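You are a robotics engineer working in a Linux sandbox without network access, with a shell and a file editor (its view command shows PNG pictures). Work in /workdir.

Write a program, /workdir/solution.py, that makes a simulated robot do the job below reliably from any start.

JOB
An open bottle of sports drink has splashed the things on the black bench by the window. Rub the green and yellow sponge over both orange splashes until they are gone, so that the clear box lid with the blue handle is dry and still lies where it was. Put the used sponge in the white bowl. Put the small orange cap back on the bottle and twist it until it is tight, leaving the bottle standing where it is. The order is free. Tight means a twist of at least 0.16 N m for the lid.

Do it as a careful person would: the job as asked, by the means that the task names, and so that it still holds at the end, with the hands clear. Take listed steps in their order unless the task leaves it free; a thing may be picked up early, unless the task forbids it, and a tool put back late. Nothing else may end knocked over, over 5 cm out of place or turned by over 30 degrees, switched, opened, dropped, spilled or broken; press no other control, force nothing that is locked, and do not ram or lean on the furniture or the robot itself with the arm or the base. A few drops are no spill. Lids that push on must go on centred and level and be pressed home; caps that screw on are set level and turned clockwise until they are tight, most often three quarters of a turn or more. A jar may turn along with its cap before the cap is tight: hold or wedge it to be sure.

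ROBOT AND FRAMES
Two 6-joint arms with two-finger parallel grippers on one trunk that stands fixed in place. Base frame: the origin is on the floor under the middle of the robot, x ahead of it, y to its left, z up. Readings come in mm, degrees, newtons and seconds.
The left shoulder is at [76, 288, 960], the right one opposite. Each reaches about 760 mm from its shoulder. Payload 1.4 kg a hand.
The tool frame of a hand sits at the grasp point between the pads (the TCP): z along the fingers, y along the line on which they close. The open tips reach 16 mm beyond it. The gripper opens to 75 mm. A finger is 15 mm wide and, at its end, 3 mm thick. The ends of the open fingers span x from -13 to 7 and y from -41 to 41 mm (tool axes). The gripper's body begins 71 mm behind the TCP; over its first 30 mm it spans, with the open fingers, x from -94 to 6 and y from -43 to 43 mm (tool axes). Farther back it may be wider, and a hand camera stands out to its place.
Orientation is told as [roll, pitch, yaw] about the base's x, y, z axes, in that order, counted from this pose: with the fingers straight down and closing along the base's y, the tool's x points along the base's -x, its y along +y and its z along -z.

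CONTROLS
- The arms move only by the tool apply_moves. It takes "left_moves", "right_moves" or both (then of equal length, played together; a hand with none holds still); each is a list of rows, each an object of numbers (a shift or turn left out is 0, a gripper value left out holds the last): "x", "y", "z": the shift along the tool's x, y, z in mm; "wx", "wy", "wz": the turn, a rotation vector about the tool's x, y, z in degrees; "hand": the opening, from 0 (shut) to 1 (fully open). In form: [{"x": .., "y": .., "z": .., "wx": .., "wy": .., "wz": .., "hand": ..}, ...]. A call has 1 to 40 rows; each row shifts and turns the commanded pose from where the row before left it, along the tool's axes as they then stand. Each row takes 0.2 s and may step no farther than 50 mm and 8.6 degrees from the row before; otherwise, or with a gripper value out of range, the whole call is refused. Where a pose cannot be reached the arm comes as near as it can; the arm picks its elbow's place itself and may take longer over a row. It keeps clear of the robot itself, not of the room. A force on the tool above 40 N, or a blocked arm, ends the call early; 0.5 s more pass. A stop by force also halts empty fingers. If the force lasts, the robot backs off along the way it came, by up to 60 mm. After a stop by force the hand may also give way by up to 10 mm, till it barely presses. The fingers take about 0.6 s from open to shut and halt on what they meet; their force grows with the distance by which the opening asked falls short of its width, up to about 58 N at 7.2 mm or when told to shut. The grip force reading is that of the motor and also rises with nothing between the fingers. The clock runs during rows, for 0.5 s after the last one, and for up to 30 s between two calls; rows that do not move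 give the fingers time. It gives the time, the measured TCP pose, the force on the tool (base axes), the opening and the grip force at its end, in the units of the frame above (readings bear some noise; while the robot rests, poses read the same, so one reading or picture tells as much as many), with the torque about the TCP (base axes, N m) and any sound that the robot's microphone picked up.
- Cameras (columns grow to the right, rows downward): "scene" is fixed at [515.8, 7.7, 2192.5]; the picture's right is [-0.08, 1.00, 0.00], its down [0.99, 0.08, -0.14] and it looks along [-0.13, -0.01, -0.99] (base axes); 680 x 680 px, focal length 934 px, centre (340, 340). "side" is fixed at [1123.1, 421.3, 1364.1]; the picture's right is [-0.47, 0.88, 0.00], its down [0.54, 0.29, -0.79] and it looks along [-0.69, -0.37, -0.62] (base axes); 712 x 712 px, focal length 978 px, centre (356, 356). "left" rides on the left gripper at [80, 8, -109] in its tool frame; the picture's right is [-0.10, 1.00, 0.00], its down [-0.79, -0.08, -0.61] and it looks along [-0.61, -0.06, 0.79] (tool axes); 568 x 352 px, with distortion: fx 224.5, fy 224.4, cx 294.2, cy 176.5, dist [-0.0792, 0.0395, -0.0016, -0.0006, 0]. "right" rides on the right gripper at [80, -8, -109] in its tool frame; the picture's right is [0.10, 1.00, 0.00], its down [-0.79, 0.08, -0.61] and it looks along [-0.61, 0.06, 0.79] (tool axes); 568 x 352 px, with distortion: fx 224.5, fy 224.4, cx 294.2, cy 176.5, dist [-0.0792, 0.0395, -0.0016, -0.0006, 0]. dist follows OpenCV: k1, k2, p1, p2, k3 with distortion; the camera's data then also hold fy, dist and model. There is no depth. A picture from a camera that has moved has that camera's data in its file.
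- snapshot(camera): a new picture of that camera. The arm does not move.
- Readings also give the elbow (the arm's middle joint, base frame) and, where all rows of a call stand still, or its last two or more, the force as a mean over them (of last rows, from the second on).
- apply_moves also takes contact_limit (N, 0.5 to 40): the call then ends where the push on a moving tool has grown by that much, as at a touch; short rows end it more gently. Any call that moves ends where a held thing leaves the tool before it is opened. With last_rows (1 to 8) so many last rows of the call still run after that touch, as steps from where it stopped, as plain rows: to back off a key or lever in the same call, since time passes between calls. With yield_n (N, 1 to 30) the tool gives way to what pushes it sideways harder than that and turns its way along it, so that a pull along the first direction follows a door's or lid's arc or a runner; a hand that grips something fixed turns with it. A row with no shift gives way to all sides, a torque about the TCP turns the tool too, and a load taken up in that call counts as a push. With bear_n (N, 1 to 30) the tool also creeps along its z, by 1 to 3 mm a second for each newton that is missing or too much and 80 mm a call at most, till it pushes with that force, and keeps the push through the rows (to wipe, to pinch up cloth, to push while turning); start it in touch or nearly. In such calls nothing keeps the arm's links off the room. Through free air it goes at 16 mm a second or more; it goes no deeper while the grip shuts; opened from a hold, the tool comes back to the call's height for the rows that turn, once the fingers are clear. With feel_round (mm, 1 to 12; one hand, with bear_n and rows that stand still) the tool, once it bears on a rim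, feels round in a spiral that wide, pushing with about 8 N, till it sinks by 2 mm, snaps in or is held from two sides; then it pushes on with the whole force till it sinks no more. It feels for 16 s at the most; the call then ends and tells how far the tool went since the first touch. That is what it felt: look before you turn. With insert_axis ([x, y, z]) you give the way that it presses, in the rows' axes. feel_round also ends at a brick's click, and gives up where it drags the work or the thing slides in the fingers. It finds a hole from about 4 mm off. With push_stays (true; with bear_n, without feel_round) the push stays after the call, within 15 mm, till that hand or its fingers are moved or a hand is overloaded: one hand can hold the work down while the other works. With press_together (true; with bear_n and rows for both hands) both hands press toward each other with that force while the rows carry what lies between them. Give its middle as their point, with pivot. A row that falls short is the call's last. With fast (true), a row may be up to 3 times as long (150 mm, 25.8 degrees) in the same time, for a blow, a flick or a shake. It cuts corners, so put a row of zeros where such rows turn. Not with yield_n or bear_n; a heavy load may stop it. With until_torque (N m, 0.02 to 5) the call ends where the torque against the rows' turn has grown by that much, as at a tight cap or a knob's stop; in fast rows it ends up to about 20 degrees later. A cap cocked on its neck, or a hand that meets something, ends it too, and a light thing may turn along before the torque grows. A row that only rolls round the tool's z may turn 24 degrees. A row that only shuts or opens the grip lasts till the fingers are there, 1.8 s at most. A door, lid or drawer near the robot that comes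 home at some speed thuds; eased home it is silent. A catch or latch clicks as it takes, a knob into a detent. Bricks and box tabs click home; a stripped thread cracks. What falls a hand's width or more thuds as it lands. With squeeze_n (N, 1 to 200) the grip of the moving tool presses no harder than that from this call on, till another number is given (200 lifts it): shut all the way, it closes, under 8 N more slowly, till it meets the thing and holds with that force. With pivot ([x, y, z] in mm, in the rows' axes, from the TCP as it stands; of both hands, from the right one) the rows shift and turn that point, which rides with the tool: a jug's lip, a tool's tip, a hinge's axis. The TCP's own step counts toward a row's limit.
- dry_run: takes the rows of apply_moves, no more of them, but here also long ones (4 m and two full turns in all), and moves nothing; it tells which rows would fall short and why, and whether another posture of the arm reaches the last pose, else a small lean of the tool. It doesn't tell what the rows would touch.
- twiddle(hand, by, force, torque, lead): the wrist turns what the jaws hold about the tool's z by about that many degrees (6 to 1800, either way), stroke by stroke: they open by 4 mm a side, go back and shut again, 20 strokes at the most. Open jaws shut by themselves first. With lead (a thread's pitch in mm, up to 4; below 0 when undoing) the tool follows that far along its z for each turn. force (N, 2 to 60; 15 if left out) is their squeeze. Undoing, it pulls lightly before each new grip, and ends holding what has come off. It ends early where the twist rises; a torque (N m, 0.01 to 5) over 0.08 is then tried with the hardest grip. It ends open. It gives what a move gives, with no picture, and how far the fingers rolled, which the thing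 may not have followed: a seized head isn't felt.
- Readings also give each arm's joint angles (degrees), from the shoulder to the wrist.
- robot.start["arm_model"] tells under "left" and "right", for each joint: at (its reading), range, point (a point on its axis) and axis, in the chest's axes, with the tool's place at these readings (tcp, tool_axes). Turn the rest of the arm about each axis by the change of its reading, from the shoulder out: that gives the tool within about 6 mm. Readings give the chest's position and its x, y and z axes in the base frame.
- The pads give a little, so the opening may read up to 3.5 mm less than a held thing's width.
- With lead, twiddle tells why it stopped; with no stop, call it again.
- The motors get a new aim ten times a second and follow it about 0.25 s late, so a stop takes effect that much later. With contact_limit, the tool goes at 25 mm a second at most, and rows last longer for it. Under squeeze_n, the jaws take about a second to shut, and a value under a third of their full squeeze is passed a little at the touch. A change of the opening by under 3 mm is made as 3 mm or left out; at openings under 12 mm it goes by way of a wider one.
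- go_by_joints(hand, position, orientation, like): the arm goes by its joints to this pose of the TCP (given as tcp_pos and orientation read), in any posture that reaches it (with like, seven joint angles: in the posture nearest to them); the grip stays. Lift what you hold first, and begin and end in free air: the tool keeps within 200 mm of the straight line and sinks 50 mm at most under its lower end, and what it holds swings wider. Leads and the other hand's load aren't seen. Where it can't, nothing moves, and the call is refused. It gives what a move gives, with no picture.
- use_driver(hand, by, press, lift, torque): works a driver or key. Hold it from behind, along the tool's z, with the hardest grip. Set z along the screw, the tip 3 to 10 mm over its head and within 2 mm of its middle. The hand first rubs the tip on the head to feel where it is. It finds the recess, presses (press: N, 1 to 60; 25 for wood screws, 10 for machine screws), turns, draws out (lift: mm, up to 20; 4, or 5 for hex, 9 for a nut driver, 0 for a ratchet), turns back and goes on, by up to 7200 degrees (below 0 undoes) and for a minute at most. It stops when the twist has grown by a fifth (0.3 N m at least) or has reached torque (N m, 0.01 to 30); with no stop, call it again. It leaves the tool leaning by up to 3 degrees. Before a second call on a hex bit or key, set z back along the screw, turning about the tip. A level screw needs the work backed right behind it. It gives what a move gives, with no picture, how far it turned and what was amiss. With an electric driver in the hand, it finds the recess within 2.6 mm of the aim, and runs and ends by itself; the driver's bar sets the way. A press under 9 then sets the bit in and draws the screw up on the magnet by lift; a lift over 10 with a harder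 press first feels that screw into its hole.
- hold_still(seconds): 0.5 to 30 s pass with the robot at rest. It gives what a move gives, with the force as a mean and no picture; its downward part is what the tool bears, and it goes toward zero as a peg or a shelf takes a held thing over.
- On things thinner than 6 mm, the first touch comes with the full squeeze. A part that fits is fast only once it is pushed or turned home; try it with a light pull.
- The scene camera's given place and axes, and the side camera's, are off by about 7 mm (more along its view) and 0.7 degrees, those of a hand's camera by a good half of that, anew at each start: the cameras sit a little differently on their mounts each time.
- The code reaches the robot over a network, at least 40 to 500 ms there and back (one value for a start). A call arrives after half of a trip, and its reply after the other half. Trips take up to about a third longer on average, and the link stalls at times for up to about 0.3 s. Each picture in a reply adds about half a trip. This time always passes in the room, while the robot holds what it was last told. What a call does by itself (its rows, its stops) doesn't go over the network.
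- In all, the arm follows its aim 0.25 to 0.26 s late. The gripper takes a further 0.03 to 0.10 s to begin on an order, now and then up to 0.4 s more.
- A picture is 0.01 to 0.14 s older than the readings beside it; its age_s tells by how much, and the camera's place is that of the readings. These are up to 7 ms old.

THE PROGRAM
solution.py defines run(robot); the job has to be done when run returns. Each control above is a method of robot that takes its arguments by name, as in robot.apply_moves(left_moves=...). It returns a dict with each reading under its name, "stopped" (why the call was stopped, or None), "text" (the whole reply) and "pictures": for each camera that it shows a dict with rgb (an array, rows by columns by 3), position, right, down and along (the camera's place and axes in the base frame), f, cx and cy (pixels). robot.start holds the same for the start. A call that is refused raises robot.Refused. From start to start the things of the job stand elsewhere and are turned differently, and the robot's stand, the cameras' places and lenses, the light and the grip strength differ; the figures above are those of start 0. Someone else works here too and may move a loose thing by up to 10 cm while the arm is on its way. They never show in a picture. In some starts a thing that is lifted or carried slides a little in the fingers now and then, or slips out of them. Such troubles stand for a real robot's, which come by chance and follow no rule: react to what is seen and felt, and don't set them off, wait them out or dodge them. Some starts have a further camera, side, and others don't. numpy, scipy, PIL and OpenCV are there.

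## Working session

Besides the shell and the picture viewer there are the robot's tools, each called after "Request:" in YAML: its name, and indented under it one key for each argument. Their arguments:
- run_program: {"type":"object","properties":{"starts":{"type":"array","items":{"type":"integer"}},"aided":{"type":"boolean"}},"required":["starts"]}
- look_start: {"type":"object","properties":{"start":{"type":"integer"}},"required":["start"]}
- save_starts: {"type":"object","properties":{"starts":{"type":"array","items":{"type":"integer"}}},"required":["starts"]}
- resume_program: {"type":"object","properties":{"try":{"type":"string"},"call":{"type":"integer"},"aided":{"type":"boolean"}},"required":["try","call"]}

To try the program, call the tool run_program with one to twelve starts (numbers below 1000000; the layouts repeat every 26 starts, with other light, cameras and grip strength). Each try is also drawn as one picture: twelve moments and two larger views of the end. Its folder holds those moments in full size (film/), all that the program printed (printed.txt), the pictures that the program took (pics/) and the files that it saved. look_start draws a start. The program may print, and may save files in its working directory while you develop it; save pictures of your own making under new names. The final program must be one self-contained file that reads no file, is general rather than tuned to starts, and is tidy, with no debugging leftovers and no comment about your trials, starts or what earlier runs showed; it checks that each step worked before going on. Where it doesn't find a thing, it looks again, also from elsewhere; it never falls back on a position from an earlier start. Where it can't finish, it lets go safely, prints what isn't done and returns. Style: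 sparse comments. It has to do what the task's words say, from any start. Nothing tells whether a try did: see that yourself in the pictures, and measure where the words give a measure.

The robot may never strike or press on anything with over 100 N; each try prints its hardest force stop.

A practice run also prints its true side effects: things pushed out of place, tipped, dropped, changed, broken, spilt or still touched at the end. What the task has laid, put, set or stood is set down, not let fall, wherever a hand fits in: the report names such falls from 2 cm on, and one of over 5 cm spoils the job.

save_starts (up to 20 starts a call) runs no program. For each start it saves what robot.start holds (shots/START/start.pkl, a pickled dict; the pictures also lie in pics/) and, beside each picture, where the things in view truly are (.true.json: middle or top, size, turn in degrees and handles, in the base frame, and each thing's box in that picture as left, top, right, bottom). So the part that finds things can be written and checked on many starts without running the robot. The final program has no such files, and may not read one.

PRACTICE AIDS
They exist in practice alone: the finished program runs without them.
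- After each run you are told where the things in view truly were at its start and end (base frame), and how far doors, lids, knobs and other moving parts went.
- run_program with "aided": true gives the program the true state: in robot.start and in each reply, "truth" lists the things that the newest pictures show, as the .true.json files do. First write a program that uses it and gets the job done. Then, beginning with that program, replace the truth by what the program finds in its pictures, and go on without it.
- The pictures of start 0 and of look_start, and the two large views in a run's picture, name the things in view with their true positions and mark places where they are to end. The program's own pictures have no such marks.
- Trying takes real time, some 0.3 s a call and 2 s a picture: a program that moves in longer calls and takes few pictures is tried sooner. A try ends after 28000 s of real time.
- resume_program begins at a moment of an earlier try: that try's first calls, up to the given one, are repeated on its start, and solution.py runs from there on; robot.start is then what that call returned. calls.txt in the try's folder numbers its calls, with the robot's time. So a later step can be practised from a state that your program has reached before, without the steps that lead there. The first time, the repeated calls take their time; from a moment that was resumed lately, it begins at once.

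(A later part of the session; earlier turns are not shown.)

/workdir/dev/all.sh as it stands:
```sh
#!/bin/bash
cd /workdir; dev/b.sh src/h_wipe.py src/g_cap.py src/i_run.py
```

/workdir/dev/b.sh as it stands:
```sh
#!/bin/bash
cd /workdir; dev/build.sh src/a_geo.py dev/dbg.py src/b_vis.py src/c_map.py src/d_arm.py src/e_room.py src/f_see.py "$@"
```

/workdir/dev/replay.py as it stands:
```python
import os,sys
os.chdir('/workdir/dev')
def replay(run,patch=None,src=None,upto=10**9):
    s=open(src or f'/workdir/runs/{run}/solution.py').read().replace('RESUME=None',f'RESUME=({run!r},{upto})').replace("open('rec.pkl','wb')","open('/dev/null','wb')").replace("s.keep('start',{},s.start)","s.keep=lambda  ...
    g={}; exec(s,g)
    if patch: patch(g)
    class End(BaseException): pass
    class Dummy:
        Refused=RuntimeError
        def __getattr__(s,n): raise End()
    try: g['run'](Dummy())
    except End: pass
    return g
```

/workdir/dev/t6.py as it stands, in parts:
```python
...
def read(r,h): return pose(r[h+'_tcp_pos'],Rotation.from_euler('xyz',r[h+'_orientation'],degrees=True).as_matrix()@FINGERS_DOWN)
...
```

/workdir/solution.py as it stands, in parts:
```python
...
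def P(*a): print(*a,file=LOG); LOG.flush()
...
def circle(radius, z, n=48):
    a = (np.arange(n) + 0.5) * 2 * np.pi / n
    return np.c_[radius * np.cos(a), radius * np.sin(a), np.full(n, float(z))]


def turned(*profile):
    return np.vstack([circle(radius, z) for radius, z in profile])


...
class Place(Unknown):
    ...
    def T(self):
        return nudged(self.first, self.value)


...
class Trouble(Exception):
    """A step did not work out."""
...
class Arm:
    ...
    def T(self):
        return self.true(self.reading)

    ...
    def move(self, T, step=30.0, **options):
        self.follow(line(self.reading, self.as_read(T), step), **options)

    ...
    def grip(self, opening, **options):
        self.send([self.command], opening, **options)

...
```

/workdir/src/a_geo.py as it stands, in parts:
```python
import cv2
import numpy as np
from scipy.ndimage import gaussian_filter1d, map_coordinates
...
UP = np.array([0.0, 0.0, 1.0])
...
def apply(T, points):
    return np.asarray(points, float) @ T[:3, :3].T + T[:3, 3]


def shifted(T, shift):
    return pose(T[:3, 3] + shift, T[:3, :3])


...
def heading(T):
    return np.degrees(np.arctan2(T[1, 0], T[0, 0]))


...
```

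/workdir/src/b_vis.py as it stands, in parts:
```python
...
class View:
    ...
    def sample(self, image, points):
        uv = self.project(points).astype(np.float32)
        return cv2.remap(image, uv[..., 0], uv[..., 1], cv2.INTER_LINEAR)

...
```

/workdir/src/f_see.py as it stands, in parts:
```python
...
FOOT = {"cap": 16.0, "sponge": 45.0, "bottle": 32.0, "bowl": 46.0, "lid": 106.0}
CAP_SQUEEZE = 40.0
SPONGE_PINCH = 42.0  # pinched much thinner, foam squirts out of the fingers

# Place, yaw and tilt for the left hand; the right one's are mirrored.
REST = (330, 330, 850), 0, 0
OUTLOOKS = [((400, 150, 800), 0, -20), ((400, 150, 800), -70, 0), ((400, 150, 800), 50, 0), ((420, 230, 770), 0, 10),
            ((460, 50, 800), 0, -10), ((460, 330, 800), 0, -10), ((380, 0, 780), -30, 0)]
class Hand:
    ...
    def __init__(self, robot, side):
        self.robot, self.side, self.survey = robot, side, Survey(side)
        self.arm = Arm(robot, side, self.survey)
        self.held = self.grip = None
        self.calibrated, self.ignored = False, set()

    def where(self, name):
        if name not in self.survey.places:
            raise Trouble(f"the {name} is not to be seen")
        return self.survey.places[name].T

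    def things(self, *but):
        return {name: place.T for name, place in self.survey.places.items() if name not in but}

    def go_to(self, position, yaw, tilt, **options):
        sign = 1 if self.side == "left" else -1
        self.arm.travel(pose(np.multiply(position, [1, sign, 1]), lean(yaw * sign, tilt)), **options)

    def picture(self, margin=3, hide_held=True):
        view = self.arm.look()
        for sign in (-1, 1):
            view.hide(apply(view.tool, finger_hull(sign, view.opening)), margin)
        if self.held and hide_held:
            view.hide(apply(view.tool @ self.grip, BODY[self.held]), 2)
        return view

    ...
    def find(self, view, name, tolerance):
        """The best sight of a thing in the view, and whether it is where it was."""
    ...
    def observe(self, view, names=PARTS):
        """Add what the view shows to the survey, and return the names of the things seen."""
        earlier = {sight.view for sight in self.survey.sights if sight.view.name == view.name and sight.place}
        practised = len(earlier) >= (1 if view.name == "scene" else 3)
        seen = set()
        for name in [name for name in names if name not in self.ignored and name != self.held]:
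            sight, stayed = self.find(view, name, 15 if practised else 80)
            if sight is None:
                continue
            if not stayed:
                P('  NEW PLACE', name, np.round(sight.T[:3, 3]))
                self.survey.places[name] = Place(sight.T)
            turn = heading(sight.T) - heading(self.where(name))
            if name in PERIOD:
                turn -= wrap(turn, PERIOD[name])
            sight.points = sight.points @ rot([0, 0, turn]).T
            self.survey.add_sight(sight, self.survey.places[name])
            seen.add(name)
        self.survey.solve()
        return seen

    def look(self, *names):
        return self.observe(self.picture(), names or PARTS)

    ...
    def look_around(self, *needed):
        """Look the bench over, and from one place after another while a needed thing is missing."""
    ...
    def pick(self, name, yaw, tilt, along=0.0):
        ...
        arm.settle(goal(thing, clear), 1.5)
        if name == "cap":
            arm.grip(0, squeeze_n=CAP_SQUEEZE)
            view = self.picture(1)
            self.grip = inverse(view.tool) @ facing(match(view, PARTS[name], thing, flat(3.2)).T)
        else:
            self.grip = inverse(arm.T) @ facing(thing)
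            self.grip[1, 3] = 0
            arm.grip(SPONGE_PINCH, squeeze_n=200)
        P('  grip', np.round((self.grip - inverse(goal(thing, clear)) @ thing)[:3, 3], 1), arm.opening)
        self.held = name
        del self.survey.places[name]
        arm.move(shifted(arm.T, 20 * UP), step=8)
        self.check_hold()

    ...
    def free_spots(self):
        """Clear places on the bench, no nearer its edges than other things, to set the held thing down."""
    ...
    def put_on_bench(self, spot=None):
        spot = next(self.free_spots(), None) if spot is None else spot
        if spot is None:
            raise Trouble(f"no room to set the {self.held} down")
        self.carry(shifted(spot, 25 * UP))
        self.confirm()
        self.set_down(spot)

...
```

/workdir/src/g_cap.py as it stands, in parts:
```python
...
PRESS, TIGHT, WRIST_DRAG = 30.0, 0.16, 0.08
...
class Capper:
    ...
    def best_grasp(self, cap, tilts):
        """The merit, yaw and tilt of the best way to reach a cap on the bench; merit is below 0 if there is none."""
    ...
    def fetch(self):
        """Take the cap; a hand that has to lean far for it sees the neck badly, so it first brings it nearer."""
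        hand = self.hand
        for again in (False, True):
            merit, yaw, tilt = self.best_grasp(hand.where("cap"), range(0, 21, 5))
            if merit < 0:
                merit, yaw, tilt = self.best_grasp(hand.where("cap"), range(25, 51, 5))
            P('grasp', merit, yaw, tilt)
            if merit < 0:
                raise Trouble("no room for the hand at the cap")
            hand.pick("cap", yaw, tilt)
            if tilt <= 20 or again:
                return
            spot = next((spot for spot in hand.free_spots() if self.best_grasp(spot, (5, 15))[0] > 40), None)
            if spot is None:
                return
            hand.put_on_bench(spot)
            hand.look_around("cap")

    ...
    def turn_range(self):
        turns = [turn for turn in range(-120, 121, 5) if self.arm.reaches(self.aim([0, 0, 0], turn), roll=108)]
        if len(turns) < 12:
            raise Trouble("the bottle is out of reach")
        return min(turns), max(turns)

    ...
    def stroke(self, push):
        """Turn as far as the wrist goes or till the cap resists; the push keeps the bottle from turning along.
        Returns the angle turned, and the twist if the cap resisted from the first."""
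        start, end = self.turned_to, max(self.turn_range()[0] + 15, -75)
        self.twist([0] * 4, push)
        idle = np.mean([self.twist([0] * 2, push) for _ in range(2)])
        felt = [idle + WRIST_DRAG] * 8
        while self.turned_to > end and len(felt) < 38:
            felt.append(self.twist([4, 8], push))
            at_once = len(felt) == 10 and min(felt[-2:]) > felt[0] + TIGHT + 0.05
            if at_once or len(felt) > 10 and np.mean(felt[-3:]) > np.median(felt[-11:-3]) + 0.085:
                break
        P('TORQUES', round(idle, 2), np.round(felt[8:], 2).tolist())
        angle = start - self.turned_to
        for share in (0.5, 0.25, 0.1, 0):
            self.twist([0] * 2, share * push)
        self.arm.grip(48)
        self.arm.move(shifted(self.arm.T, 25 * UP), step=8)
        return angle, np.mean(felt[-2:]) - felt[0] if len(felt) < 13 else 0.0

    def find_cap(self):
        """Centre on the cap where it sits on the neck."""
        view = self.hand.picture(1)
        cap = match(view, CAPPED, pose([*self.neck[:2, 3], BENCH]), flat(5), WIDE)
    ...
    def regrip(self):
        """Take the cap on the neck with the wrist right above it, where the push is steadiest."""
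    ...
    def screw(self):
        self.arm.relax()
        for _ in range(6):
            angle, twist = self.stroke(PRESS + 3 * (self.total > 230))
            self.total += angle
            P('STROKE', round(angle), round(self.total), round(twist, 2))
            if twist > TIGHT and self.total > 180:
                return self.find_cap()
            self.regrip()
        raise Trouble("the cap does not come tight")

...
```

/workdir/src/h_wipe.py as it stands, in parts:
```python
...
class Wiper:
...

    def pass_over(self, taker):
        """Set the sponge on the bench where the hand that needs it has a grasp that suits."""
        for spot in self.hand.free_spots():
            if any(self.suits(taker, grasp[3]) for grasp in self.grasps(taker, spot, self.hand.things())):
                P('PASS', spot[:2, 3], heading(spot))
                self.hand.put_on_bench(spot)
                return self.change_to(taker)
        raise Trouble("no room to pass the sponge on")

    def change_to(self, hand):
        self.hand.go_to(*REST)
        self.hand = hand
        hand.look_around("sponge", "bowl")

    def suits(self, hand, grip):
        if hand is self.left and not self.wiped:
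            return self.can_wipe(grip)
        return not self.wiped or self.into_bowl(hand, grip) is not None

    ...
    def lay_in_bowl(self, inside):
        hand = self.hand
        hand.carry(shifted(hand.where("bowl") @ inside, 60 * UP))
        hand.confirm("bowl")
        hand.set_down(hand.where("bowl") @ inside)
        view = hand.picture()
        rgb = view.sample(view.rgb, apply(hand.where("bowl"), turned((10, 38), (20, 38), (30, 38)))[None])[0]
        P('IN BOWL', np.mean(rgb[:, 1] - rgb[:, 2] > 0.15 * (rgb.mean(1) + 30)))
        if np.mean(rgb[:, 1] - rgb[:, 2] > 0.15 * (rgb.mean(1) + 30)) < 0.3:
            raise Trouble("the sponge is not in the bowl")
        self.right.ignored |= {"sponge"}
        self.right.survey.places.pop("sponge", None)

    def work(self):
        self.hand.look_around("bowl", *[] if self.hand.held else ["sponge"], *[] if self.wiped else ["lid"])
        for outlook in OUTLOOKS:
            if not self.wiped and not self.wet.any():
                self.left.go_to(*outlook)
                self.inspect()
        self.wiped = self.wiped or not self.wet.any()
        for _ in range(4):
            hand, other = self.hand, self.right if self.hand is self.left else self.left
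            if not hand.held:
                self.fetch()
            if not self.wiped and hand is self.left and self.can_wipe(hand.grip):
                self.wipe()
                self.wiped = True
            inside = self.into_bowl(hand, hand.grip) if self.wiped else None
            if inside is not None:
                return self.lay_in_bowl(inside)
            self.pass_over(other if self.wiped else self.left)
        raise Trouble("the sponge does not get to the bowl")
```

```bash
cd /workdir; grep -h -B2 -A1 "TROUBLE" runs/031_start*/log.txt | cut -c1-260 | head -90
```

```text
#95 snap left
IN BOWL 0.020833333333333332
TROUBLE the sponge is not in the bowl
#96 hold_still r 0 {'seconds': 0.5} t149 [328.3 -329.7 850.5] [0 -0.2 -0.3] F [-0.1 0.9 -0.2] M [-0.01 0 0.01] op 75.0 0.1  (539,-60,464) (537,-63,463,87,0) 
--
    cand lid 0.93 0.74 [485. 306.] True
    cand lid 0.41 0.12 [494. 213.] False
TROUBLE no room for the hand at the sponge
#120 hold_still r 0 {'seconds': 0.5} t186 [420.1 -231.9 778.7] [-0.8 -9.2 3] F [2.7 0.9 -0.5] M [0 0.03 -0.05] op 74.4 0.0  (539,-60,464) (537,-63,463,87,0) 
--
    pred bottle 0.82 33 40 [-0.  -0.1  0.3 -0.2  0.3  0.9]
    pred lid 0.73 69 95 [-0.   0.7 -0.   1.4  1.7 -4.6]
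TROUBLE no room for the hand at the sponge
#128 hold_still r 0 {'seconds': 0.5} t191 [334.8 -328.7 855.4] [0.4 0.6 3.8] F [3.1 -0.4 -0.3] M [-0.07 -0.02 -0.06] op 74.4 0.0  (539,-60,464) (537,-63,463,87,0) 
--
    pred bottle 0.85 34 40 [ 0.  -0.1  0.2 -0.3  0.3  0.8]
    pred lid 0.7 69 99 [-0.   0.4 -0.   1.3  1.6 -4.2]
TROUBLE no room for the hand at the sponge
#136 hold_still r 0 {'seconds': 0.5} t196 [334.6 -328.7 855.4] [0.4 0.6 3.8] F [3.8 -0.1 0.2] M [-0.07 0.01 -0.03] op 74.4 0.0  (539,-60,464) (537,-63,463,87,0) 
--
    pred bottle 0.82 33 40 [-0.1 -0.2  0.1 -0.   0.1  1.3]
    pred lid 0.73 69 94 [-0.   0.6 -0.   1.3  1.6 -4.4]
TROUBLE no room for the hand at the sponge
#144 hold_still r 0 {'seconds': 0.5} t200 [334.4 -330.8 854.8] [0.3 0.8 3.8] F [-1.5 0.8 0.8] M [0.01 0.01 -0.05] op 74.4 0.0  (539,-60,464) (537,-63,463,87,0) 
--
    pred bottle 0.88 35 40 [ 0.1  0.   0.2 -0.5  0.4  0. ]
    pred lid 0.71 70 99 [ 0.1  0.4  0.   1.3  1.5 -4.1]
TROUBLE no room for the hand at the sponge
#152 hold_still r 0 {'seconds': 0.5} t205 [334.3 -330.9 854.7] [0.3 0.8 3.8] F [-0.7 -0.2 0.9] M [0 -0.03 -0.04] op 74.4 0.2  (539,-60,464) (537,-63,463,87,0) 
--
#34  l 1 {'squeeze_n': 200} t52 [437.1 148 466.7] [-0.4 -14.6 -16] F [0.8 -1.3 -0.7] M [-0.02 -0.11 0.02] op 41.8 7.6 STOP stopped in row 1 (left hand): the held thing left the tool; the commanded pose is now the measured one (448,147,456) (441,-18,463,92,0) [
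#35 go_by_joints l 0 {'hand': 'left', 'position': [437.1, 148.0, 466.7], 'orientation': [-0.4, -14.6, -16.0], 'like': [21.8, 94.5, 0.0, 74.7, -3.7, 91.0, 5.6]} t52 [436.7 147.6 466.5] [-0.4 -14.6 -16.1] F [-0.8 -0.3 -0.2] M [0.01 -0.03 0.02] op 41.8 7.9  (448,
TROUBLE stopped in row 1 (left hand): the held thing left the tool; the commanded pose is now the measured one
#36 hold_still r 0 {'seconds': 0.5} t54 [329 -331.7 847.8] [-0.2 0.4 -0.2] F [-0.3 0.7 1.1] M [0.01 0 0] op 75.0 0.1  (448,147,456) (441,-18,463,92,0) 
--
#60  l 2  t89 [435.3 147.7 513.9] [-0.8 -14.6 -15.9] F [-0.3 0 -0.3] M [0 -0.03 0.04] op 41.5 6.4 STOP stopped in row 2 (left hand): the held thing left the tool; the commanded pose is now the measured one (443,149,498) (441,-18,463,92,0) ['stopped in row 2 (l
#61 go_by_joints l 0 {'hand': 'left', 'position': [435.3, 147.7, 513.9], 'orientation': [-0.8, -14.6, -15.9], 'like': [21.7, 84.1, 0.0, 85.3, -4.0, 90.6, 5.6]} t90 [435.2 147.7 513.9] [-0.8 -14.6 -15.9] F [-0.2 0 -0.1] M [0.06 -0.01 -0.02] op 41.5 6.7  (443,14
TROUBLE stopped in row 2 (left hand): the held thing left the tool; the commanded pose is now the measured one
#62 hold_still r 0 {'seconds': 0.5} t91 [328.9 -331.7 847.8] [-0.2 0.4 -0.3] F [0.1 -0.5 0.1] M [0 -0.02 0] op 75.0 0.1  (443,149,498) (441,-18,463,92,0) 
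--
    cand lid 0.93 0.59 [461. 381.] True
    cand lid 0.39 0.13 [449. 456.] False
TROUBLE things are not where they were
#122 hold_still r 0 {'seconds': 0.5} t189 [328.9 -331.7 847.7] [-0.2 0.4 -0.3] F [0.3 0.2 0.9] M [0 0.02 -0.01] op 75.0 0.0  (437,-10,520) (472,-67,463,92,0) 
--
    pred bottle 0.75 30 40 [-0.1 -0.2  0.1 -0.3 -0.2  1.1]
    pred lid 0.66 52 79 [-0.   0.7  0.2  1.3  1.7 -4.4]
TROUBLE no room for the hand at the sponge
#162 hold_still r 0 {'seconds': 0.5} t253 [325.2 -331.7 858.2] [0.2 2.7 0.8] F [2.2 0.2 -0.8] M [0.01 -0.01 -0.04] op 74.5 0.2  (413,90,456) (472,-67,463,92,0) 
--
#192 snap left
IN BOWL 0.2361111111111111
TROUBLE the sponge is not in the bowl
#193 hold_still r 0 {'seconds': 0.5} t298 [324.4 -332.7 858.6] [0.4 2.6 0.6] F [1.8 -0.2 -0.1] M [-0.07 -0.02 -0.03] op 74.5 0.2  (469,-61,465) (472,-67,463,92,0) 
--
    pred bottle 0.75 30 40 [-0.1 -0.2  0.1 -0.5 -0.2  0.9]
    pred lid 0.65 54 83 [ 0.   0.6  0.1  1.3  1.7 -4.4]
TROUBLE no room for the hand at the sponge
#203 hold_still r 0 {'seconds': 0.5} t312 [324.3 -332.8 858.8] [0.5 2.6 0.6] F [1.8 -0.1 0.2] M [-0.01 0.01 -0.05] op 74.5 0.0  (469,-61,465) (472,-67,463,92,0) 
--
    pred lid 0.65 54 83 [-0.   0.5  0.1  1.2  1.7 -4.1]
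grasp -1 0 0
TROUBLE no room for the hand at the cap
#209 hold_still r 0 {'seconds': 0.5} t316 [322.2 -333.4 853.3] [0 3.3 1] F [0.2 0.7 1] M [-0.03 0.04 -0.04] op 74.5 0.0  (530,-150,447,90,0) (397,-209,546,55,0) 
--
    pred lid 0.65 54 83 [-0.1  0.5  0.   1.2  1.6 -4.1]
grasp -1 0 0
TROUBLE no room for the hand at the cap
#214 hold_still r 0 {'seconds': 0.5} t320 [322.1 -333.5 853.3] [0 3.3 0.9] F [-0.7 0.5 -0.5] M [-0.02 -0.01 0.01] op 74.5 0.1  (530,-150,447,90,0) (397,-209,546,55,0) 
--
    pred lid 0.67 56 83 [-0.1  0.4  0.   1.2  1.5 -4.1]
grasp -1 0 0
TROUBLE no room for the hand at the cap
#219 hold_still r 0 {'seconds': 0.5} t324 [322.1 -333.5 853.3] [0 3.3 0.9] F [0.5 0 0.2] M [0 0 -0.02] op 74.5 0.1  (530,-150,447,90,0) (397,-209,546,55,0) 
--
    pred lid 0.7 58 83 [-0.1  0.4 -0.   1.2  1.5 -4. ]
grasp -1 0 0
TROUBLE no room for the hand at the cap
#224 hold_still r 0 {'seconds': 0.5} t327 [322.1 -333.5 853.3] [0 3.3 0.9] F [0.2 1.2 0.3] M [0.04 -0.01 0.01] op 74.5 0.0  (530,-150,447,90,0) (397,-209,546,55,0) 
--
    pred lid 0.71 59 83 [-0.1  0.3  0.   1.2  1.5 -4. ]
grasp -1 0 0
TROUBLE no room for the hand at the cap
#229 hold_still r 0 {'seconds': 0.5} t331 [322.1 -333.5 853.3] [0 3.3 0.9] F [0.2 0 0.7] M [0.01 0 0] op 74.5 0.0  (530,-150,447,90,0) (397,-209,546,55,0) 
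--
    pred lid 0.72 60 83 [-0.1  0.3  0.   1.3  1.5 -4. ]
grasp -1 0 0
TROUBLE no room for the hand at the cap
#234 hold_still r 0 {'seconds': 0.5} t334 [322.1 -333.5 853.3] [0 3.3 0.9] F [-0.2 0.1 0] M [0.01 0.03 0] op 74.5 0.1  (530,-150,447,90,0) (397,-209,546,55,0) 
--
```

```bash
cd /workdir; grep -H -B1 "IN BOWL" runs/031_start*/log.txt | cut -c1-100; python dev/pic.py 031_start2 2 0.8 192 031_start18:95 2>&1 | tail -1; grep -l "IN BOWL 0.02" runs/031*/log.txt
```

```text
runs/031_start0/log.txt-#93 snap left
runs/031_start0/log.txt:IN BOWL 0.7916666666666666
--
runs/031_start18/log.txt-#95 snap left
runs/031_start18/log.txt:IN BOWL 0.020833333333333332
--
runs/031_start2/log.txt-#192 snap left
runs/031_start2/log.txt:IN BOWL 0.2361111111111111
--
runs/031_start20/log.txt-#96 snap left
runs/031_start20/log.txt:IN BOWL 0.0
--
runs/031_start31/log.txt-#96 snap left
runs/031_start31/log.txt:IN BOWL 0.8888888888888888
--
runs/031_start42/log.txt-#97 snap left
runs/031_start42/log.txt:IN BOWL 0.4097222222222222
runs/031_start18/log.txt
```

View /workdir/dev/m0.png

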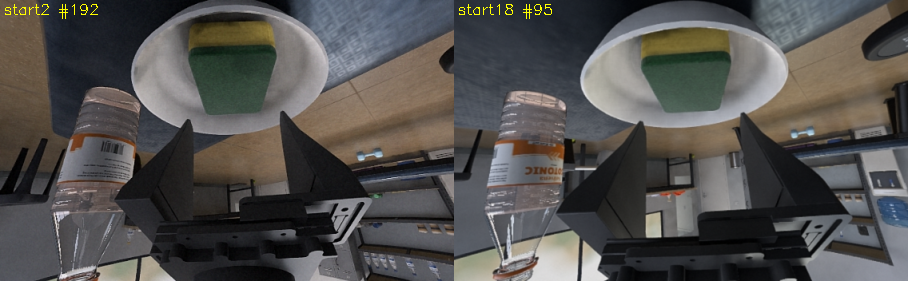

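```bash
cd /workdir/dev; cat > t23.py <<'E'
from replay import *
import numpy as np
for run,n in (('031_start18',95),('031_start2',192),('031_start20',96),('031_start42',97),('031_start0',93)):
    def patch(g):
        H=g['Hand']; old=H.picture; g['P']=lambda *a:None
        def pic(s,*a,**k):
            v=old(s,*a,**k)
            if s.robot.n==n:
                for z in (38,):
                    pts=g['apply'](s.where('bowl'),g['turned']((10,z),(20,z)))[None]
                    rgb=v.sample(v.rgb,pts)[0]; t=v.sample(v.colour['green']/(v.colour['grey']+30),pts)[0]
                    w=v.sample(v.rgb,g['apply'](s.where('bowl'),g['turned']((66,25)))[None])[0]
                    print(run,np.median(rgb,0),np.percentile(t,[10,50,90]).round(2),np.median(w,0))
            return v
        H.picture=pic
    replay(run,patch,upto=n+1)
E
python t23.py
```

```text
031_start18 [63.769043 83.01514  70.58154 ] [0.11 0.12 0.13] [113.390625 115.453125 121.21875 ]
trouble: the sponge is not in the bowl
trouble: stopped in row 1 (left hand): the held thing left the tool; the commanded pose is now the measured one
trouble: stopped in row 2 (left hand): the held thing left the tool; the commanded pose is now the measured one
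trouble: things are not where they were
trouble: no room for the hand at the sponge
031_start2 [52.55664  71.54541  58.429688] [0.12 0.14 0.16] [120.271484 116.81201  116.48926 ]
trouble: the sponge is not in the bowl
031_start20 [57.609375 67.6084   60.961914] [0.07 0.08 0.09] [105.40625   98.4707   101.049805]
trouble: the sponge is not in the bowl
031_start42 [57.63965 78.7832  64.4375 ] [0.13 0.15 0.17] [115.75293  115.41162  116.825195]
031_start0 [43.015625 66.23535  52.001465] [0.15 0.17 0.19] [110.42822 117.48096 117.5    ]
```

```bash
cd /workdir/dev; grep -n "grasp\|TROUBLE\|STROKE\|SEAT" ../runs/031_start31/log.txt | cut -c1-200; grep -A3 "^grasp 4\|^grasp 3" ../runs/031_start31/log.txt | cut -c1-250; cat > t24.py <<'E'
from replay import *
import numpy as np,time
class Done(BaseException): pass
def patch(g):
    g['P']=lambda *a:None
    C=g['Capper']
    def seat(s):
        print({k:v[:2,3].round() for k,v in s.hand.things().items()})
        t=time.time(); n=0
        for spot in s.hand.free_spots():
            n+=1
            m=[np.round(s.best_grasp(spot,(t_,))) for t_ in (5,15,20,25)]
            if n<25 or m[2][0]>0 and n%5==0: print(spot[:2,3].round(),round(g['heading'](spot)),*m)
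        print(n,time.time()-t)
        raise Done()
    C.seat=seat
try: replay('031_start31',patch)
except Done: pass
E
python t24.py | tail -50
```

```text
92:grasp left [297.  25.   0.] 15 15
341:grasp 36.88176628149946 70 40
403:SEAT 0 False [ 4.6  4.9 -0. ]
425:SEAT 1 True [-0.5 -0.2 -6.5]
439:TROUBLE stopped in row 2 (right hand): the arm was blocked; the commanded pose is now the measured one
485:STROKE 167 167 0.0
509:STROKE 36 203 0.0
531:STROKE 20 223 0.23
grasp 36.88176628149946 70 40
#115  r 19  t216 [525.3 -160.2 766.8] [1 -39.5 70.4] F [-5.2 -1.2 1] M [-0.02 -0.06 -0.04] op 55.1 0.0  (530,-150,447,90,0) (407,-173,546,-3,0) 
#116  r 11  t219 [523.9 -161 552] [0.9 -39.5 70.7] F [-4.5 0.4 1.8] M [-0.03 0 -0.05] op 55.1 0.1  (530,-150,447,90,0) (407,-173,546,-3,0) 
#117 snap right
{'bottle': array([ 411., -166.]), 'lid': array([468., 386.]), 'bowl': array([488., -17.])}
[ 541. -161.] 46 [-1  0  0] [-1  0  0] [-1  0  0] [49. 40. 25.]
[ 541. -181.] 44 [-1  0  0] [-1  0  0] [-1  0  0] [49. 30. 25.]
[ 521. -161.] 77 [-1  0  0] [-1  0  0] [46. 40. 20.] [44. 70. 25.]
[ 521. -181.] 74 [-1  0  0] [-1  0  0] [49. 60. 20.] [49. 70. 25.]
[ 501. -181.] 75 [-1  0  0] [38. 80. 15.] [35. 80. 20.] [33. 80. 25.]
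[ 521. -141.] 79 [-1  0  0] [-1  0  0] [-1  0  0] [31. 60. 25.]
[381.  79.] 50 [-1  0  0] [-1  0  0] [-1  0  0] [45. 40. 25.]
[401.  99.] 49 [-1  0  0] [-1  0  0] [-1  0  0] [-1  0  0]
[381.  99.] 51 [-1  0  0] [-1  0  0] [-1  0  0] [-1  0  0]
[421. 119.] 49 [-1  0  0] [-1  0  0] [-1  0  0] [-1  0  0]
[401. 119.] 51 [-1  0  0] [-1  0  0] [-1  0  0] [-1  0  0]
[381.  79.] 20 [-1  0  0] [-1  0  0] [-1  0  0] [45. 40. 25.]
[381. 119.] 53 [-1  0  0] [-1  0  0] [-1  0  0] [-1  0  0]
[401.  99.] 19 [-1  0  0] [-1  0  0] [-1  0  0] [-1  0  0]
[401. 139.] 52 [-1  0  0] [-1  0  0] [-1  0  0] [-1  0  0]
[381.  99.] 21 [-1  0  0] [-1  0  0] [-1  0  0] [-1  0  0]
[381.  99.] 81 [-1  0  0] [-1  0  0] [-1  0  0] [-1  0  0]
[421.  99.] 18 [-1  0  0] [-1  0  0] [-1  0  0] [-1  0  0]
[381. 139.] 54 [-1  0  0] [-1  0  0] [-1  0  0] [-1  0  0]
[401. 119.] 21 [-1  0  0] [-1  0  0] [-1  0  0] [-1  0  0]
[381.  59.] 48 [-1  0  0] [-1  0  0] [36. 10. 20.] [39.  0. 25.]
[381. 119.] 23 [-1  0  0] [-1  0  0] [-1  0  0] [-1  0  0]
[381. 119.] 83 [-1  0  0] [-1  0  0] [-1  0  0] [-1  0  0]
[381.  59.] 18 [-1  0  0] [-1  0  0] [36. 10. 20.] [39.  0. 25.]
[381.  59.] -12 [-1  0  0] [-1  0  0] [36. 10. 20.] [39.  0. 25.]
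[381.  39.] -13 [-1  0  0] [-1  0  0] [ 36. -10.  20.] [ 42. -20.  25.]
31 3.3165252208709717
```

```bash
cd /workdir; cp -r src old/src_v2; python - <<'E'
import re
def sub(f,a,b):
    s=open(f).read(); assert s.count(a)==1,(f,a,s.count(a)); open(f,'w').write(s.replace(a,b))
f='src/f_see.py'
sub(f,'''CAP_SQUEEZE = 40.0
SPONGE_PINCH = 42.0  # pinched much thinner, foam squirts out of the fingers
''','''CAP_SQUEEZE = 40.0
SPONGE_SQUEEZE, SPONGE_PINCH = 7.0, 32.0  # pinched much thinner, foam squirts out of the fingers
''')
sub(f,'arm.grip(SPONGE_PINCH, squeeze_n=200)','arm.grip(SPONGE_PINCH, squeeze_n=SPONGE_SQUEEZE)')
sub(f,'''        self.calibrated, self.ignored = False, set()
''','''        self.calibrated = False
''')
sub(f,'''        for name in [name for name in names if name not in self.ignored and name != self.held]:
            sight, stayed = self.find(view, name, 15 if practised else 80)
            if sight is None:
                continue
''','''        for name in [name for name in names if name != self.held]:
            sight, stayed = self.find(view, name, 15 if practised else 80)
            if sight is None or name == "sponge" and self.over_bowl(sight.T):
                continue
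''')
sub(f,'''    def go_to(self''','''    def over_bowl(self, T):
        return "bowl" in self.survey.places and np.linalg.norm((T - self.where("bowl"))[:2, 3]) < 60

    def go_to(self''')
f='src/h_wipe.py'
sub(f,'''        view = hand.picture()
        rgb = view.sample(view.rgb, apply(hand.where("bowl"), turned((10, 38), (20, 38), (30, 38)))[None])[0]
        P('IN BOWL', np.mean(rgb[:, 1] - rgb[:, 2] > 0.15 * (rgb.mean(1) + 30)))
        if np.mean(rgb[:, 1] - rgb[:, 2] > 0.15 * (rgb.mean(1) + 30)) < 0.3:
            raise Trouble("the sponge is not in the bowl")
        self.right.ignored |= {"sponge"}
        self.right.survey.places.pop("sponge", None)

    def work(self):
''','''        if not self.in_bowl():
            raise Trouble("the sponge is not in the bowl")

    def in_bowl(self):
        """Whether the bowl's middle looks greener than its wall."""
        view, bowl = self.hand.picture(), self.hand.where("bowl")
        tone = view.rgb @ np.float32([-0.5, 1, -0.5]) / (view.colour["grey"] + 30)
        middle, wall = [np.median(view.sample(tone, apply(bowl, points)[None]))
                        for points in (turned((10, 38), (20, 38)), circle(75, 42))]
        P('IN BOWL', round(middle, 2), round(wall, 2))
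        return middle - wall > 0.05

    def work(self):
        if self.wiped and not self.hand.held:
            self.hand.go_to(*OUTLOOKS[0])
            if "bowl" in self.hand.look() and self.in_bowl():
                return
''')
sub(f,'''    def pass_over(self, taker):
        """Set the sponge on the bench where the hand that needs it has a grasp that suits."""
        for spot in self.hand.free_spots():
            if any(self.suits(taker, grasp[3]) for grasp in self.grasps(taker, spot, self.hand.things())):
                P('PASS', spot[:2, 3], heading(spot))
                self.hand.put_on_bench(spot)
                return self.change_to(taker)
        raise Trouble("no room to pass the sponge on")

    def change_to(self, hand):
        self.hand.go_to(*REST)
        self.hand = hand
        hand.look_around("sponge", "bowl")
''','''    def pass_over(self, *takers):
        """Set the sponge on the bench where one of these hands has a choice of grasps that suit."""
        for choice in (4, 1):
            for taker in takers:
                for spot in self.hand.free_spots():
                    grasps = self.grasps(taker, spot, self.hand.things())
                    if sum(self.suits(taker, grasp[3]) for grasp in grasps) >= choice:
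                        P('PASS', taker.side, spot[:2, 3], heading(spot))
                        self.hand.put_on_bench(spot)
                        return self.change_to(taker)
        raise Trouble("no room to pass the sponge on")

    def change_to(self, hand):
        if hand is not self.hand:
            self.hand.go_to(*REST)
            self.hand.survey.places.pop("sponge", None)
        self.hand = hand
        hand.look_around("sponge", "bowl")
''')
sub(f,'self.pass_over(other if self.wiped else self.left)','self.pass_over(*[hand, other] if self.wiped else [self.left])')
f='src/g_cap.py'
sub(f,'''            spot = next((spot for spot in hand.free_spots() if self.best_grasp(spot, (5, 15))[0] > 40), None)
            if spot is None:
                return
            hand.put_on_bench(spot)
''','''            merit, spot = max(((self.best_grasp(spot, (15, 20))[0], spot) for spot in islice(hand.free_spots(), 60)),
                              key=lambda option: option[0], default=(-1, None))
            P('relay', merit, None if spot is None else spot[:2, 3])
            if merit < 36:
                return
            hand.put_on_bench(spot)
''')
sub(f,'''        Returns the angle turned, and the twist if the cap resisted from the first."""
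        start, end = self.turned_to, max(self.turn_range()[0] + 15, -75)
''','''        Returns the twist if the cap resisted from the first."""
        start, end = self.total + self.turned_to, max(self.turn_range()[0] + 15, -75)
''')
sub(f,'''            felt.append(self.twist([4, 8], push))
''','''            felt.append(self.twist([4, 8], push))
            self.total = start - self.turned_to
''')
sub(f,'''        angle = start - self.turned_to
        for share in (0.5, 0.25, 0.1, 0):
            self.twist([0] * 2, share * push)
        self.arm.grip(48)
        self.arm.move(shifted(self.arm.T, 25 * UP), step=8)
        return angle, np.mean(felt[-2:]) - felt[0] if len(felt) < 13 else 0.0
''','''        for share in (0.5, 0.25, 0.1, 0):
            self.twist([0] * 2, share * push)
        self.let_go()
        return np.mean(felt[-2:]) - felt[0] if len(felt) < 13 else 0.0

    def let_go(self):
        self.arm.grip(48)
        self.arm.move(shifted(self.arm.T, 25 * UP), step=8)
''')
sub(f,'''        for _ in range(6):
            angle, twist = self.stroke(PRESS + 3 * (self.total > 230))
            self.total += angle
            P('STROKE', round(angle), round(self.total), round(twist, 2))
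''','''        if self.arm.T[2, 2] > -np.cos(np.radians(28)):
            self.let_go()
            self.regrip()
        for _ in range(6):
            twist = self.stroke(PRESS + 3 * (self.total > 230))
            P('STROKE', round(self.total), round(twist, 2))
''')
sub('src/a_geo.py','import cv2\n','from itertools import islice\n\nimport cv2\n')
sub('src/i_run.py','tries=6','tries=8')
E
cat dev/build.sh; dev/all.sh; python -c "import ast;ast.parse(open('solution.py').read())"; cat dev/sum.py | head -40
```

```text
#!/bin/bash
cd /workdir; cat "$@" > solution.py; python -m py_compile solution.py && wc -l solution.py
1481 solution.py
import pickle,json,numpy as np
for s in range(40):
    d=pickle.load(open(f'shots/{s}/start.pkl','rb'))
    th={}
    for c in d['pictures']:
        for t in json.load(open(f'shots/{s}/pics/000_{c}.true.json'))['things']: th[t['name']]=t
    print(s,list(d['pictures']),'L',d['left_tcp_pos'],'R',d['right_tcp_pos'],'chest',d['chest position'],d['chest axes'][0])
    for n,t in th.items():
        print('    ',n,t['centre'],t.get('size'),t.get('yaw'),t.get('foot_top_z'),t.get('corners'),t.get('top_z'))
```

Request:
run_program:
  starts: [105,107,108,109,110,111,112,113,114,115,116,37]
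  aided: true

```text
start 105: the program ran to its end; ended at 528 s after 232 calls; force stops 0; side effects: none; picture: runs/032_start105/film.png
truly, at the start (base frame, mm): sponge middle [452.0, 90.0, 456.0]; plastic bowl middle [448.0, -61.0, 463.0], turned 94.0 degrees; orange sports drink bottle middle [367.0, -222.0, 546.0], turned -173.0 degrees; lid middle [530.0, -200.0, 447.0], turned 90.0 degrees; bench box carry handle middle [483.0, 330.0, 458.0], turned to -0.0 degrees (shut 0.0, open 92.0); box lid middle [470.0, 330.0, 447.0], turned 90.0 degrees; window bench middle [472.0, 187.0, 220.0], turned 90.0 degrees
truly, at the end (base frame, mm): sponge middle [445.0, -57.0, 464.0]; plastic bowl middle [446.0, -59.0, 463.0], turned 94.0 degrees; orange sports drink bottle middle [361.0, -222.0, 546.0], turned 180.0 degrees; lid middle [361.0, -222.0, 650.0], turned -57.0 degrees; bench box carry handle middle [483.0, 330.0, 458.0], turned to -0.0 degrees (shut 0.0, open 92.0); box lid middle [470.0, 330.0, 447.0], turned 90.0 degrees
truly, parts that move: bench box carry handle turns from 0 (shut) to 92 (open) degrees: -0 at the start, -0 to -0 on the way, -0 at the end; bench box left latch turns from 0 (shut) to 150 (open) degrees: 148 at the start, 148 to 148 on the way, 148 at the end; bench box right latch turns from 0 (shut) to 150 (open) degrees: 148 at the start, 148 to 148 on the way, 148 at the end

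start 107: the program ran to its end; ended at 927 s after 423 calls; force stops 0; side effects: sports drink tipped; sports drink was pushed out of place; picture: runs/032_start107/film.png
truly, at the start (base frame, mm): sponge middle [448.0, 71.0, 456.0]; plastic bowl middle [451.0, -83.0, 463.0], turned 1.0 degrees; orange sports drink bottle middle [503.0, -317.0, 546.0], turned -159.0 degrees; lid middle [580.0, -200.0, 447.0], turned 90.0 degrees
truly, at the end (base frame, mm): sponge middle [454.0, -90.0, 463.0]; plastic bowl middle [454.0, -87.0, 463.0], turned 1.0 degrees; orange sports drink bottle middle [626.0, -271.0, 472.0], turned -76.0 degrees; bench box carry handle middle [533.0, 330.0, 458.0], turned to -0.0 degrees (shut 0.0, open 92.0); box lid middle [520.0, 330.0, 447.0], turned 90.0 degrees
truly, parts that move: bench box carry handle turns from 0 (shut) to 92 (open) degrees: -0 at the start, -0 to -0 on the way, -0 at the end; bench box right latch turns from 0 (shut) to 150 (open) degrees: 148 at the start, 148 to 148 on the way, 148 at the end; bench box left latch turns from 0 (shut) to 150 (open) degrees: 148 at the start, 148 to 148 on the way, 148 at the end
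trouble: stopped in row 2 (right hand): the arm was blocked; the commanded pose is now the measured one
trouble: the cap is not on the bottle
trouble: right hand out of reach, approached as far as the arm can
trouble: right hand out of reach, approached as far as the arm can
trouble: right hand out of reach, approached as far as the arm can
trouble: right hand out of reach, approached as far as the arm can
trouble: right hand out of reach, approached as far as the arm can
trouble: right hand out of reach, approached as far as the arm can
Not done: the cap is not tight on the bottle (right hand out of reach, approached as far as the arm can).

start 108: the program ran to its end; ended at 535 s after 239 calls; force stops 0; side effects: none; picture: runs/032_start108/film.png
truly, at the start (base frame, mm): sponge middle [538.0, 97.0, 456.0]; plastic bowl middle [498.0, -68.0, 463.0], turned 87.0 degrees; orange sports drink bottle middle [437.0, -240.0, 546.0], turned -115.0 degrees; lid middle [530.0, -200.0, 447.0], turned 90.0 degrees
truly, at the end (base frame, mm): sponge middle [495.0, -66.0, 464.0]; plastic bowl middle [496.0, -66.0, 463.0], turned 86.0 degrees; orange sports drink bottle middle [435.0, -240.0, 546.0], turned -120.0 degrees; lid middle [435.0, -240.0, 650.0], turned -155.0 degrees; bench box carry handle middle [483.0, 330.0, 458.0], turned to -0.0 degrees (shut 0.0, open 92.0); box lid middle [470.0, 330.0, 447.0], turned 90.0 degrees; bench box right latch middle [297.0, 650.0, 559.0], turned to 148.0 degrees (shut 0.0, open 150.0)
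truly, parts that move: bench box carry handle turns from 0 (shut) to 92 (open) degrees: -0 at the start, -0 to -0 on the way, -0 at the end; bench box right latch turns from 0 (shut) to 150 (open) degrees: 148 at the start, 148 to 148 on the way, 148 at the end; bench box left latch turns from 0 (shut) to 150 (open) degrees: 148 at the start, 148 to 148 on the way, 148 at the end

start 109: the program ran to its end; ended at 571 s after 257 calls; force stops 0; side effects: none; picture: runs/032_start109/film.png
truly, at the start (base frame, mm): sponge middle [491.0, 133.0, 456.0]; plastic bowl middle [489.0, -27.0, 463.0], turned -87.0 degrees; orange sports drink bottle middle [407.0, -173.0, 546.0], turned -3.0 degrees; lid middle [530.0, -150.0, 447.0], turned 90.0 degrees
truly, at the end (base frame, mm): sponge middle [480.0, -19.0, 465.0]; plastic bowl middle [485.0, -23.0, 463.0], turned -84.0 degrees; orange sports drink bottle middle [406.0, -175.0, 546.0], turned -13.0 degrees; lid middle [406.0, -175.0, 650.0], turned -110.0 degrees; bench box carry handle middle [483.0, 380.0, 458.0], turned to -0.0 degrees (shut 0.0, open 92.0); box lid middle [470.0, 380.0, 447.0], turned 90.0 degrees
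truly, parts that move: bench box carry handle turns from 0 (shut) to 92 (open) degrees: -0 at the start, -0 to -0 on the way, -0 at the end; bench box right latch turns from 0 (shut) to 150 (open) degrees: 148 at the start, 148 to 148 on the way, 148 at the end; bench box left latch turns from 0 (shut) to 150 (open) degrees: 148 at the start, 148 to 148 on the way, 148 at the end

start 110: the program ran to its end; ended at 505 s after 234 calls; force stops 0; side effects: none; picture: runs/032_start110/film.png
truly, at the start (base frame, mm): sponge middle [553.0, 101.0, 456.0]; plastic bowl middle [513.0, -65.0, 463.0], turned -170.0 degrees; orange sports drink bottle middle [375.0, -280.0, 546.0], turned 39.0 degrees; lid middle [530.0, -200.0, 447.0], turned 90.0 degrees; bench box carry handle middle [483.0, 330.0, 458.0], turned to -0.0 degrees (shut 0.0, open 92.0); box lid middle [470.0, 330.0, 447.0], turned 90.0 degrees
truly, at the end (base frame, mm): sponge middle [509.0, -64.0, 463.0]; plastic bowl middle [510.0, -64.0, 463.0], turned -171.0 degrees; orange sports drink bottle middle [373.0, -280.0, 546.0], turned 35.0 degrees; lid middle [373.0, -280.0, 650.0], turned -103.0 degrees; bench box carry handle middle [483.0, 330.0, 458.0], turned to -0.0 degrees (shut 0.0, open 92.0); box lid middle [470.0, 330.0, 447.0], turned 90.0 degrees
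truly, parts that move: bench box carry handle turns from 0 (shut) to 92 (open) degrees: -0 at the start, -0 to -0 on the way, -0 at the end; bench box left latch turns from 0 (shut) to 150 (open) degrees: 148 at the start, 148 to 148 on the way, 148 at the end; bench box right latch turns from 0 (shut) to 150 (open) degrees: 148 at the start, 148 to 148 on the way, 148 at the end

start 111: the simulator could not run this start; take another

start 112: the program ran to its end; ended at 714 s after 328 calls; force stops 0; side effects: none; picture: runs/032_start112/film.png
truly, at the start (base frame, mm): sponge middle [473.0, 145.0, 456.0]; plastic bowl middle [476.0, -17.0, 463.0], turned -86.0 degrees; orange sports drink bottle middle [386.0, -278.0, 546.0], turned 110.0 degrees; lid middle [480.0, -150.0, 447.0], turned 90.0 degrees; bench box carry handle middle [433.0, 380.0, 458.0], turned to -0.0 degrees (shut 0.0, open 92.0); box lid middle [420.0, 380.0, 447.0], turned 90.0 degrees
truly, at the end (base frame, mm): sponge middle [476.0, -16.0, 463.0]; plastic bowl middle [476.0, -16.0, 463.0], turned -86.0 degrees; orange sports drink bottle middle [381.0, -277.0, 546.0], turned 107.0 degrees; lid middle [381.0, -277.0, 650.0], turned -160.0 degrees; bench box carry handle middle [433.0, 380.0, 458.0], turned to -0.0 degrees (shut 0.0, open 92.0); box lid middle [420.0, 380.0, 447.0], turned 90.0 degrees
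truly, parts that move: bench box carry handle turns from 0 (shut) to 92 (open) degrees: -0 at the start, -0 to -0 on the way, -0 at the end; bench box left latch turns from 0 (shut) to 150 (open) degrees: 148 at the start, 148 to 148 on the way, 148 at the end
trouble: the cap has turned in the fingers
trouble: the cap has turned in the fingers

start 113: the program did not end by itself; ended at 250 s after 144 calls; force stops 0; side effects: sports drink/cap is still touched; picture: runs/032_start113/film.png
truly, at the start (base frame, mm): sponge middle [439.0, 28.0, 456.0]; plastic bowl middle [452.0, -124.0, 463.0], turned 172.0 degrees; orange sports drink bottle middle [406.0, -277.0, 546.0], turned -30.0 degrees; lid middle [480.0, -250.0, 447.0], turned 90.0 degrees; bench box carry handle middle [433.0, 280.0, 458.0], turned to -0.0 degrees (shut 0.0, open 92.0); box lid middle [420.0, 280.0, 447.0], turned 90.0 degrees
truly, at the end (base frame, mm): sponge middle [449.0, -116.0, 465.0]; plastic bowl middle [450.0, -121.0, 463.0], turned 173.0 degrees; orange sports drink bottle middle [406.0, -277.0, 546.0], turned -30.0 degrees; lid middle [407.0, -278.0, 666.0], turned -151.0 degrees; bench box carry handle middle [433.0, 280.0, 458.0], turned to -0.0 degrees (shut 0.0, open 92.0); box lid middle [420.0, 280.0, 447.0], turned 90.0 degrees
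truly, parts that move: bench box carry handle turns from 0 (shut) to 92 (open) degrees: -0 at the start, -0 to -0 on the way, -0 at the end; bench box left latch turns from 0 (shut) to 150 (open) degrees: 148 at the start, 148 to 148 on the way, 148 at the end; bench box right latch turns from 0 (shut) to 150 (open) degrees: 148 at the start, 148 to 148 on the way, 148 at the end

start 114: the program did not end by itself; ended at 234 s after 145 calls; force stops 0; side effects: sports drink/cap is still touched; picture: runs/032_start114/film.png
truly, at the start (base frame, mm): sponge middle [427.0, 144.0, 456.0]; plastic bowl middle [470.0, -10.0, 463.0], turned 90.0 degrees; orange sports drink bottle middle [408.0, -163.0, 546.0], turned -115.0 degrees; lid middle [530.0, -150.0, 447.0], turned 90.0 degrees
truly, at the end (base frame, mm): sponge middle [476.0, -14.0, 464.0]; plastic bowl middle [473.0, -12.0, 463.0], turned 90.0 degrees; orange sports drink bottle middle [408.0, -163.0, 546.0], turned -115.0 degrees; lid middle [409.0, -163.0, 655.0], turned 155.0 degrees; bench box carry handle middle [483.0, 380.0, 458.0], turned to -0.0 degrees (shut 0.0, open 92.0); box lid middle [470.0, 380.0, 447.0], turned 90.0 degrees
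truly, parts that move: bench box carry handle turns from 0 (shut) to 92 (open) degrees: -0 at the start, -0 to -0 on the way, -0 at the end; bench box left latch turns from 0 (shut) to 150 (open) degrees: 148 at the start, 148 to 148 on the way, 148 at the end

start 115: the program ran to its end; ended at 527 s after 230 calls; force stops 0; side effects: none; picture: runs/032_start115/film.png
truly, at the start (base frame, mm): sponge middle [510.0, 99.0, 456.0]; plastic bowl middle [478.0, -50.0, 463.0], turned 176.0 degrees; orange sports drink bottle middle [381.0, -296.0, 546.0], turned -94.0 degrees; lid middle [530.0, -200.0, 447.0], turned 90.0 degrees; bench box carry handle middle [483.0, 330.0, 458.0], turned to -0.0 degrees (shut 0.0, open 92.0); box lid middle [470.0, 330.0, 447.0], turned 90.0 degrees
truly, at the end (base frame, mm): sponge middle [474.0, -45.0, 464.0]; plastic bowl middle [476.0, -48.0, 463.0], turned 176.0 degrees; orange sports drink bottle middle [376.0, -296.0, 546.0], turned -99.0 degrees; lid middle [376.0, -296.0, 650.0], turned -98.0 degrees; bench box carry handle middle [483.0, 330.0, 458.0], turned to -0.0 degrees (shut 0.0, open 92.0); box lid middle [470.0, 330.0, 447.0], turned 90.0 degrees
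truly, parts that move: bench box carry handle turns from 0 (shut) to 92 (open) degrees: -0 at the start, -0 to -0 on the way, -0 at the end; bench box left latch turns from 0 (shut) to 150 (open) degrees: 148 at the start, 148 to 148 on the way, 148 at the end; bench box right latch turns from 0 (shut) to 150 (open) degrees: 148 at the start, 148 to 148 on the way, 148 at the end

start 116: the program did not end by itself; ended at 295 s after 163 calls; force stops 0; side effects: sports drink/cap is still touched; picture: runs/032_start116/film.png
truly, at the start (base frame, mm): sponge middle [470.0, 50.0, 456.0]; plastic bowl middle [477.0, -106.0, 463.0], turned -84.0 degrees; orange sports drink bottle middle [379.0, -306.0, 546.0], turned -130.0 degrees; lid middle [530.0, -250.0, 447.0], turned 90.0 degrees
truly, at the end (base frame, mm): sponge middle [475.0, -98.0, 466.0]; plastic bowl middle [477.0, -106.0, 463.0], turned -83.0 degrees; orange sports drink bottle middle [375.0, -306.0, 546.0], turned -130.0 degrees; lid middle [374.0, -306.0, 653.0], turned -174.0 degrees; bench box carry handle middle [483.0, 280.0, 458.0], turned to -0.0 degrees (shut 0.0, open 92.0); box lid middle [470.0, 280.0, 447.0], turned 90.0 degrees
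truly, parts that move: bench box carry handle turns from 0 (shut) to 92 (open) degrees: -0 at the start, -0 to -0 on the way, -0 at the end; bench box right latch turns from 0 (shut) to 150 (open) degrees: 148 at the start, 148 to 148 on the way, 148 at the end; bench box left latch turns from 0 (shut) to 150 (open) degrees: 148 at the start, 148 to 148 on the way, 148 at the end

start 37: the program ran to its end; ended at 505 s after 234 calls; force stops 0; side effects: none; picture: runs/032_start37/film.png
truly, at the start (base frame, mm): sponge middle [510.0, 99.0, 456.0]; plastic bowl middle [478.0, -50.0, 463.0], turned 176.0 degrees; orange sports drink bottle middle [381.0, -296.0, 546.0], turned -94.0 degrees; lid middle [530.0, -200.0, 447.0], turned 90.0 degrees
truly, at the end (base frame, mm): sponge middle [478.0, -49.0, 463.0]; plastic bowl middle [477.0, -50.0, 463.0], turned 176.0 degrees; orange sports drink bottle middle [375.0, -299.0, 546.0], turned -103.0 degrees; lid middle [375.0, -299.0, 650.0], turned -96.0 degrees; bench box carry handle middle [483.0, 330.0, 458.0], turned to -0.0 degrees (shut 0.0, open 92.0); box lid middle [470.0, 330.0, 447.0], turned 90.0 degrees; bench box right latch middle [297.0, 650.0, 559.0], turned to 148.0 degrees (shut 0.0, open 150.0)
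truly, parts that move: bench box carry handle turns from 0 (shut) to 92 (open) degrees: -0 at the start, -0 to -0 on the way, -0 at the end; bench box right latch turns from 0 (shut) to 150 (open) degrees: 148 at the start, 148 to 148 on the way, 148 at the end; bench box left latch turns from 0 (shut) to 150 (open) degrees: 148 at the start, 148 to 148 on the way, 148 at the end
```

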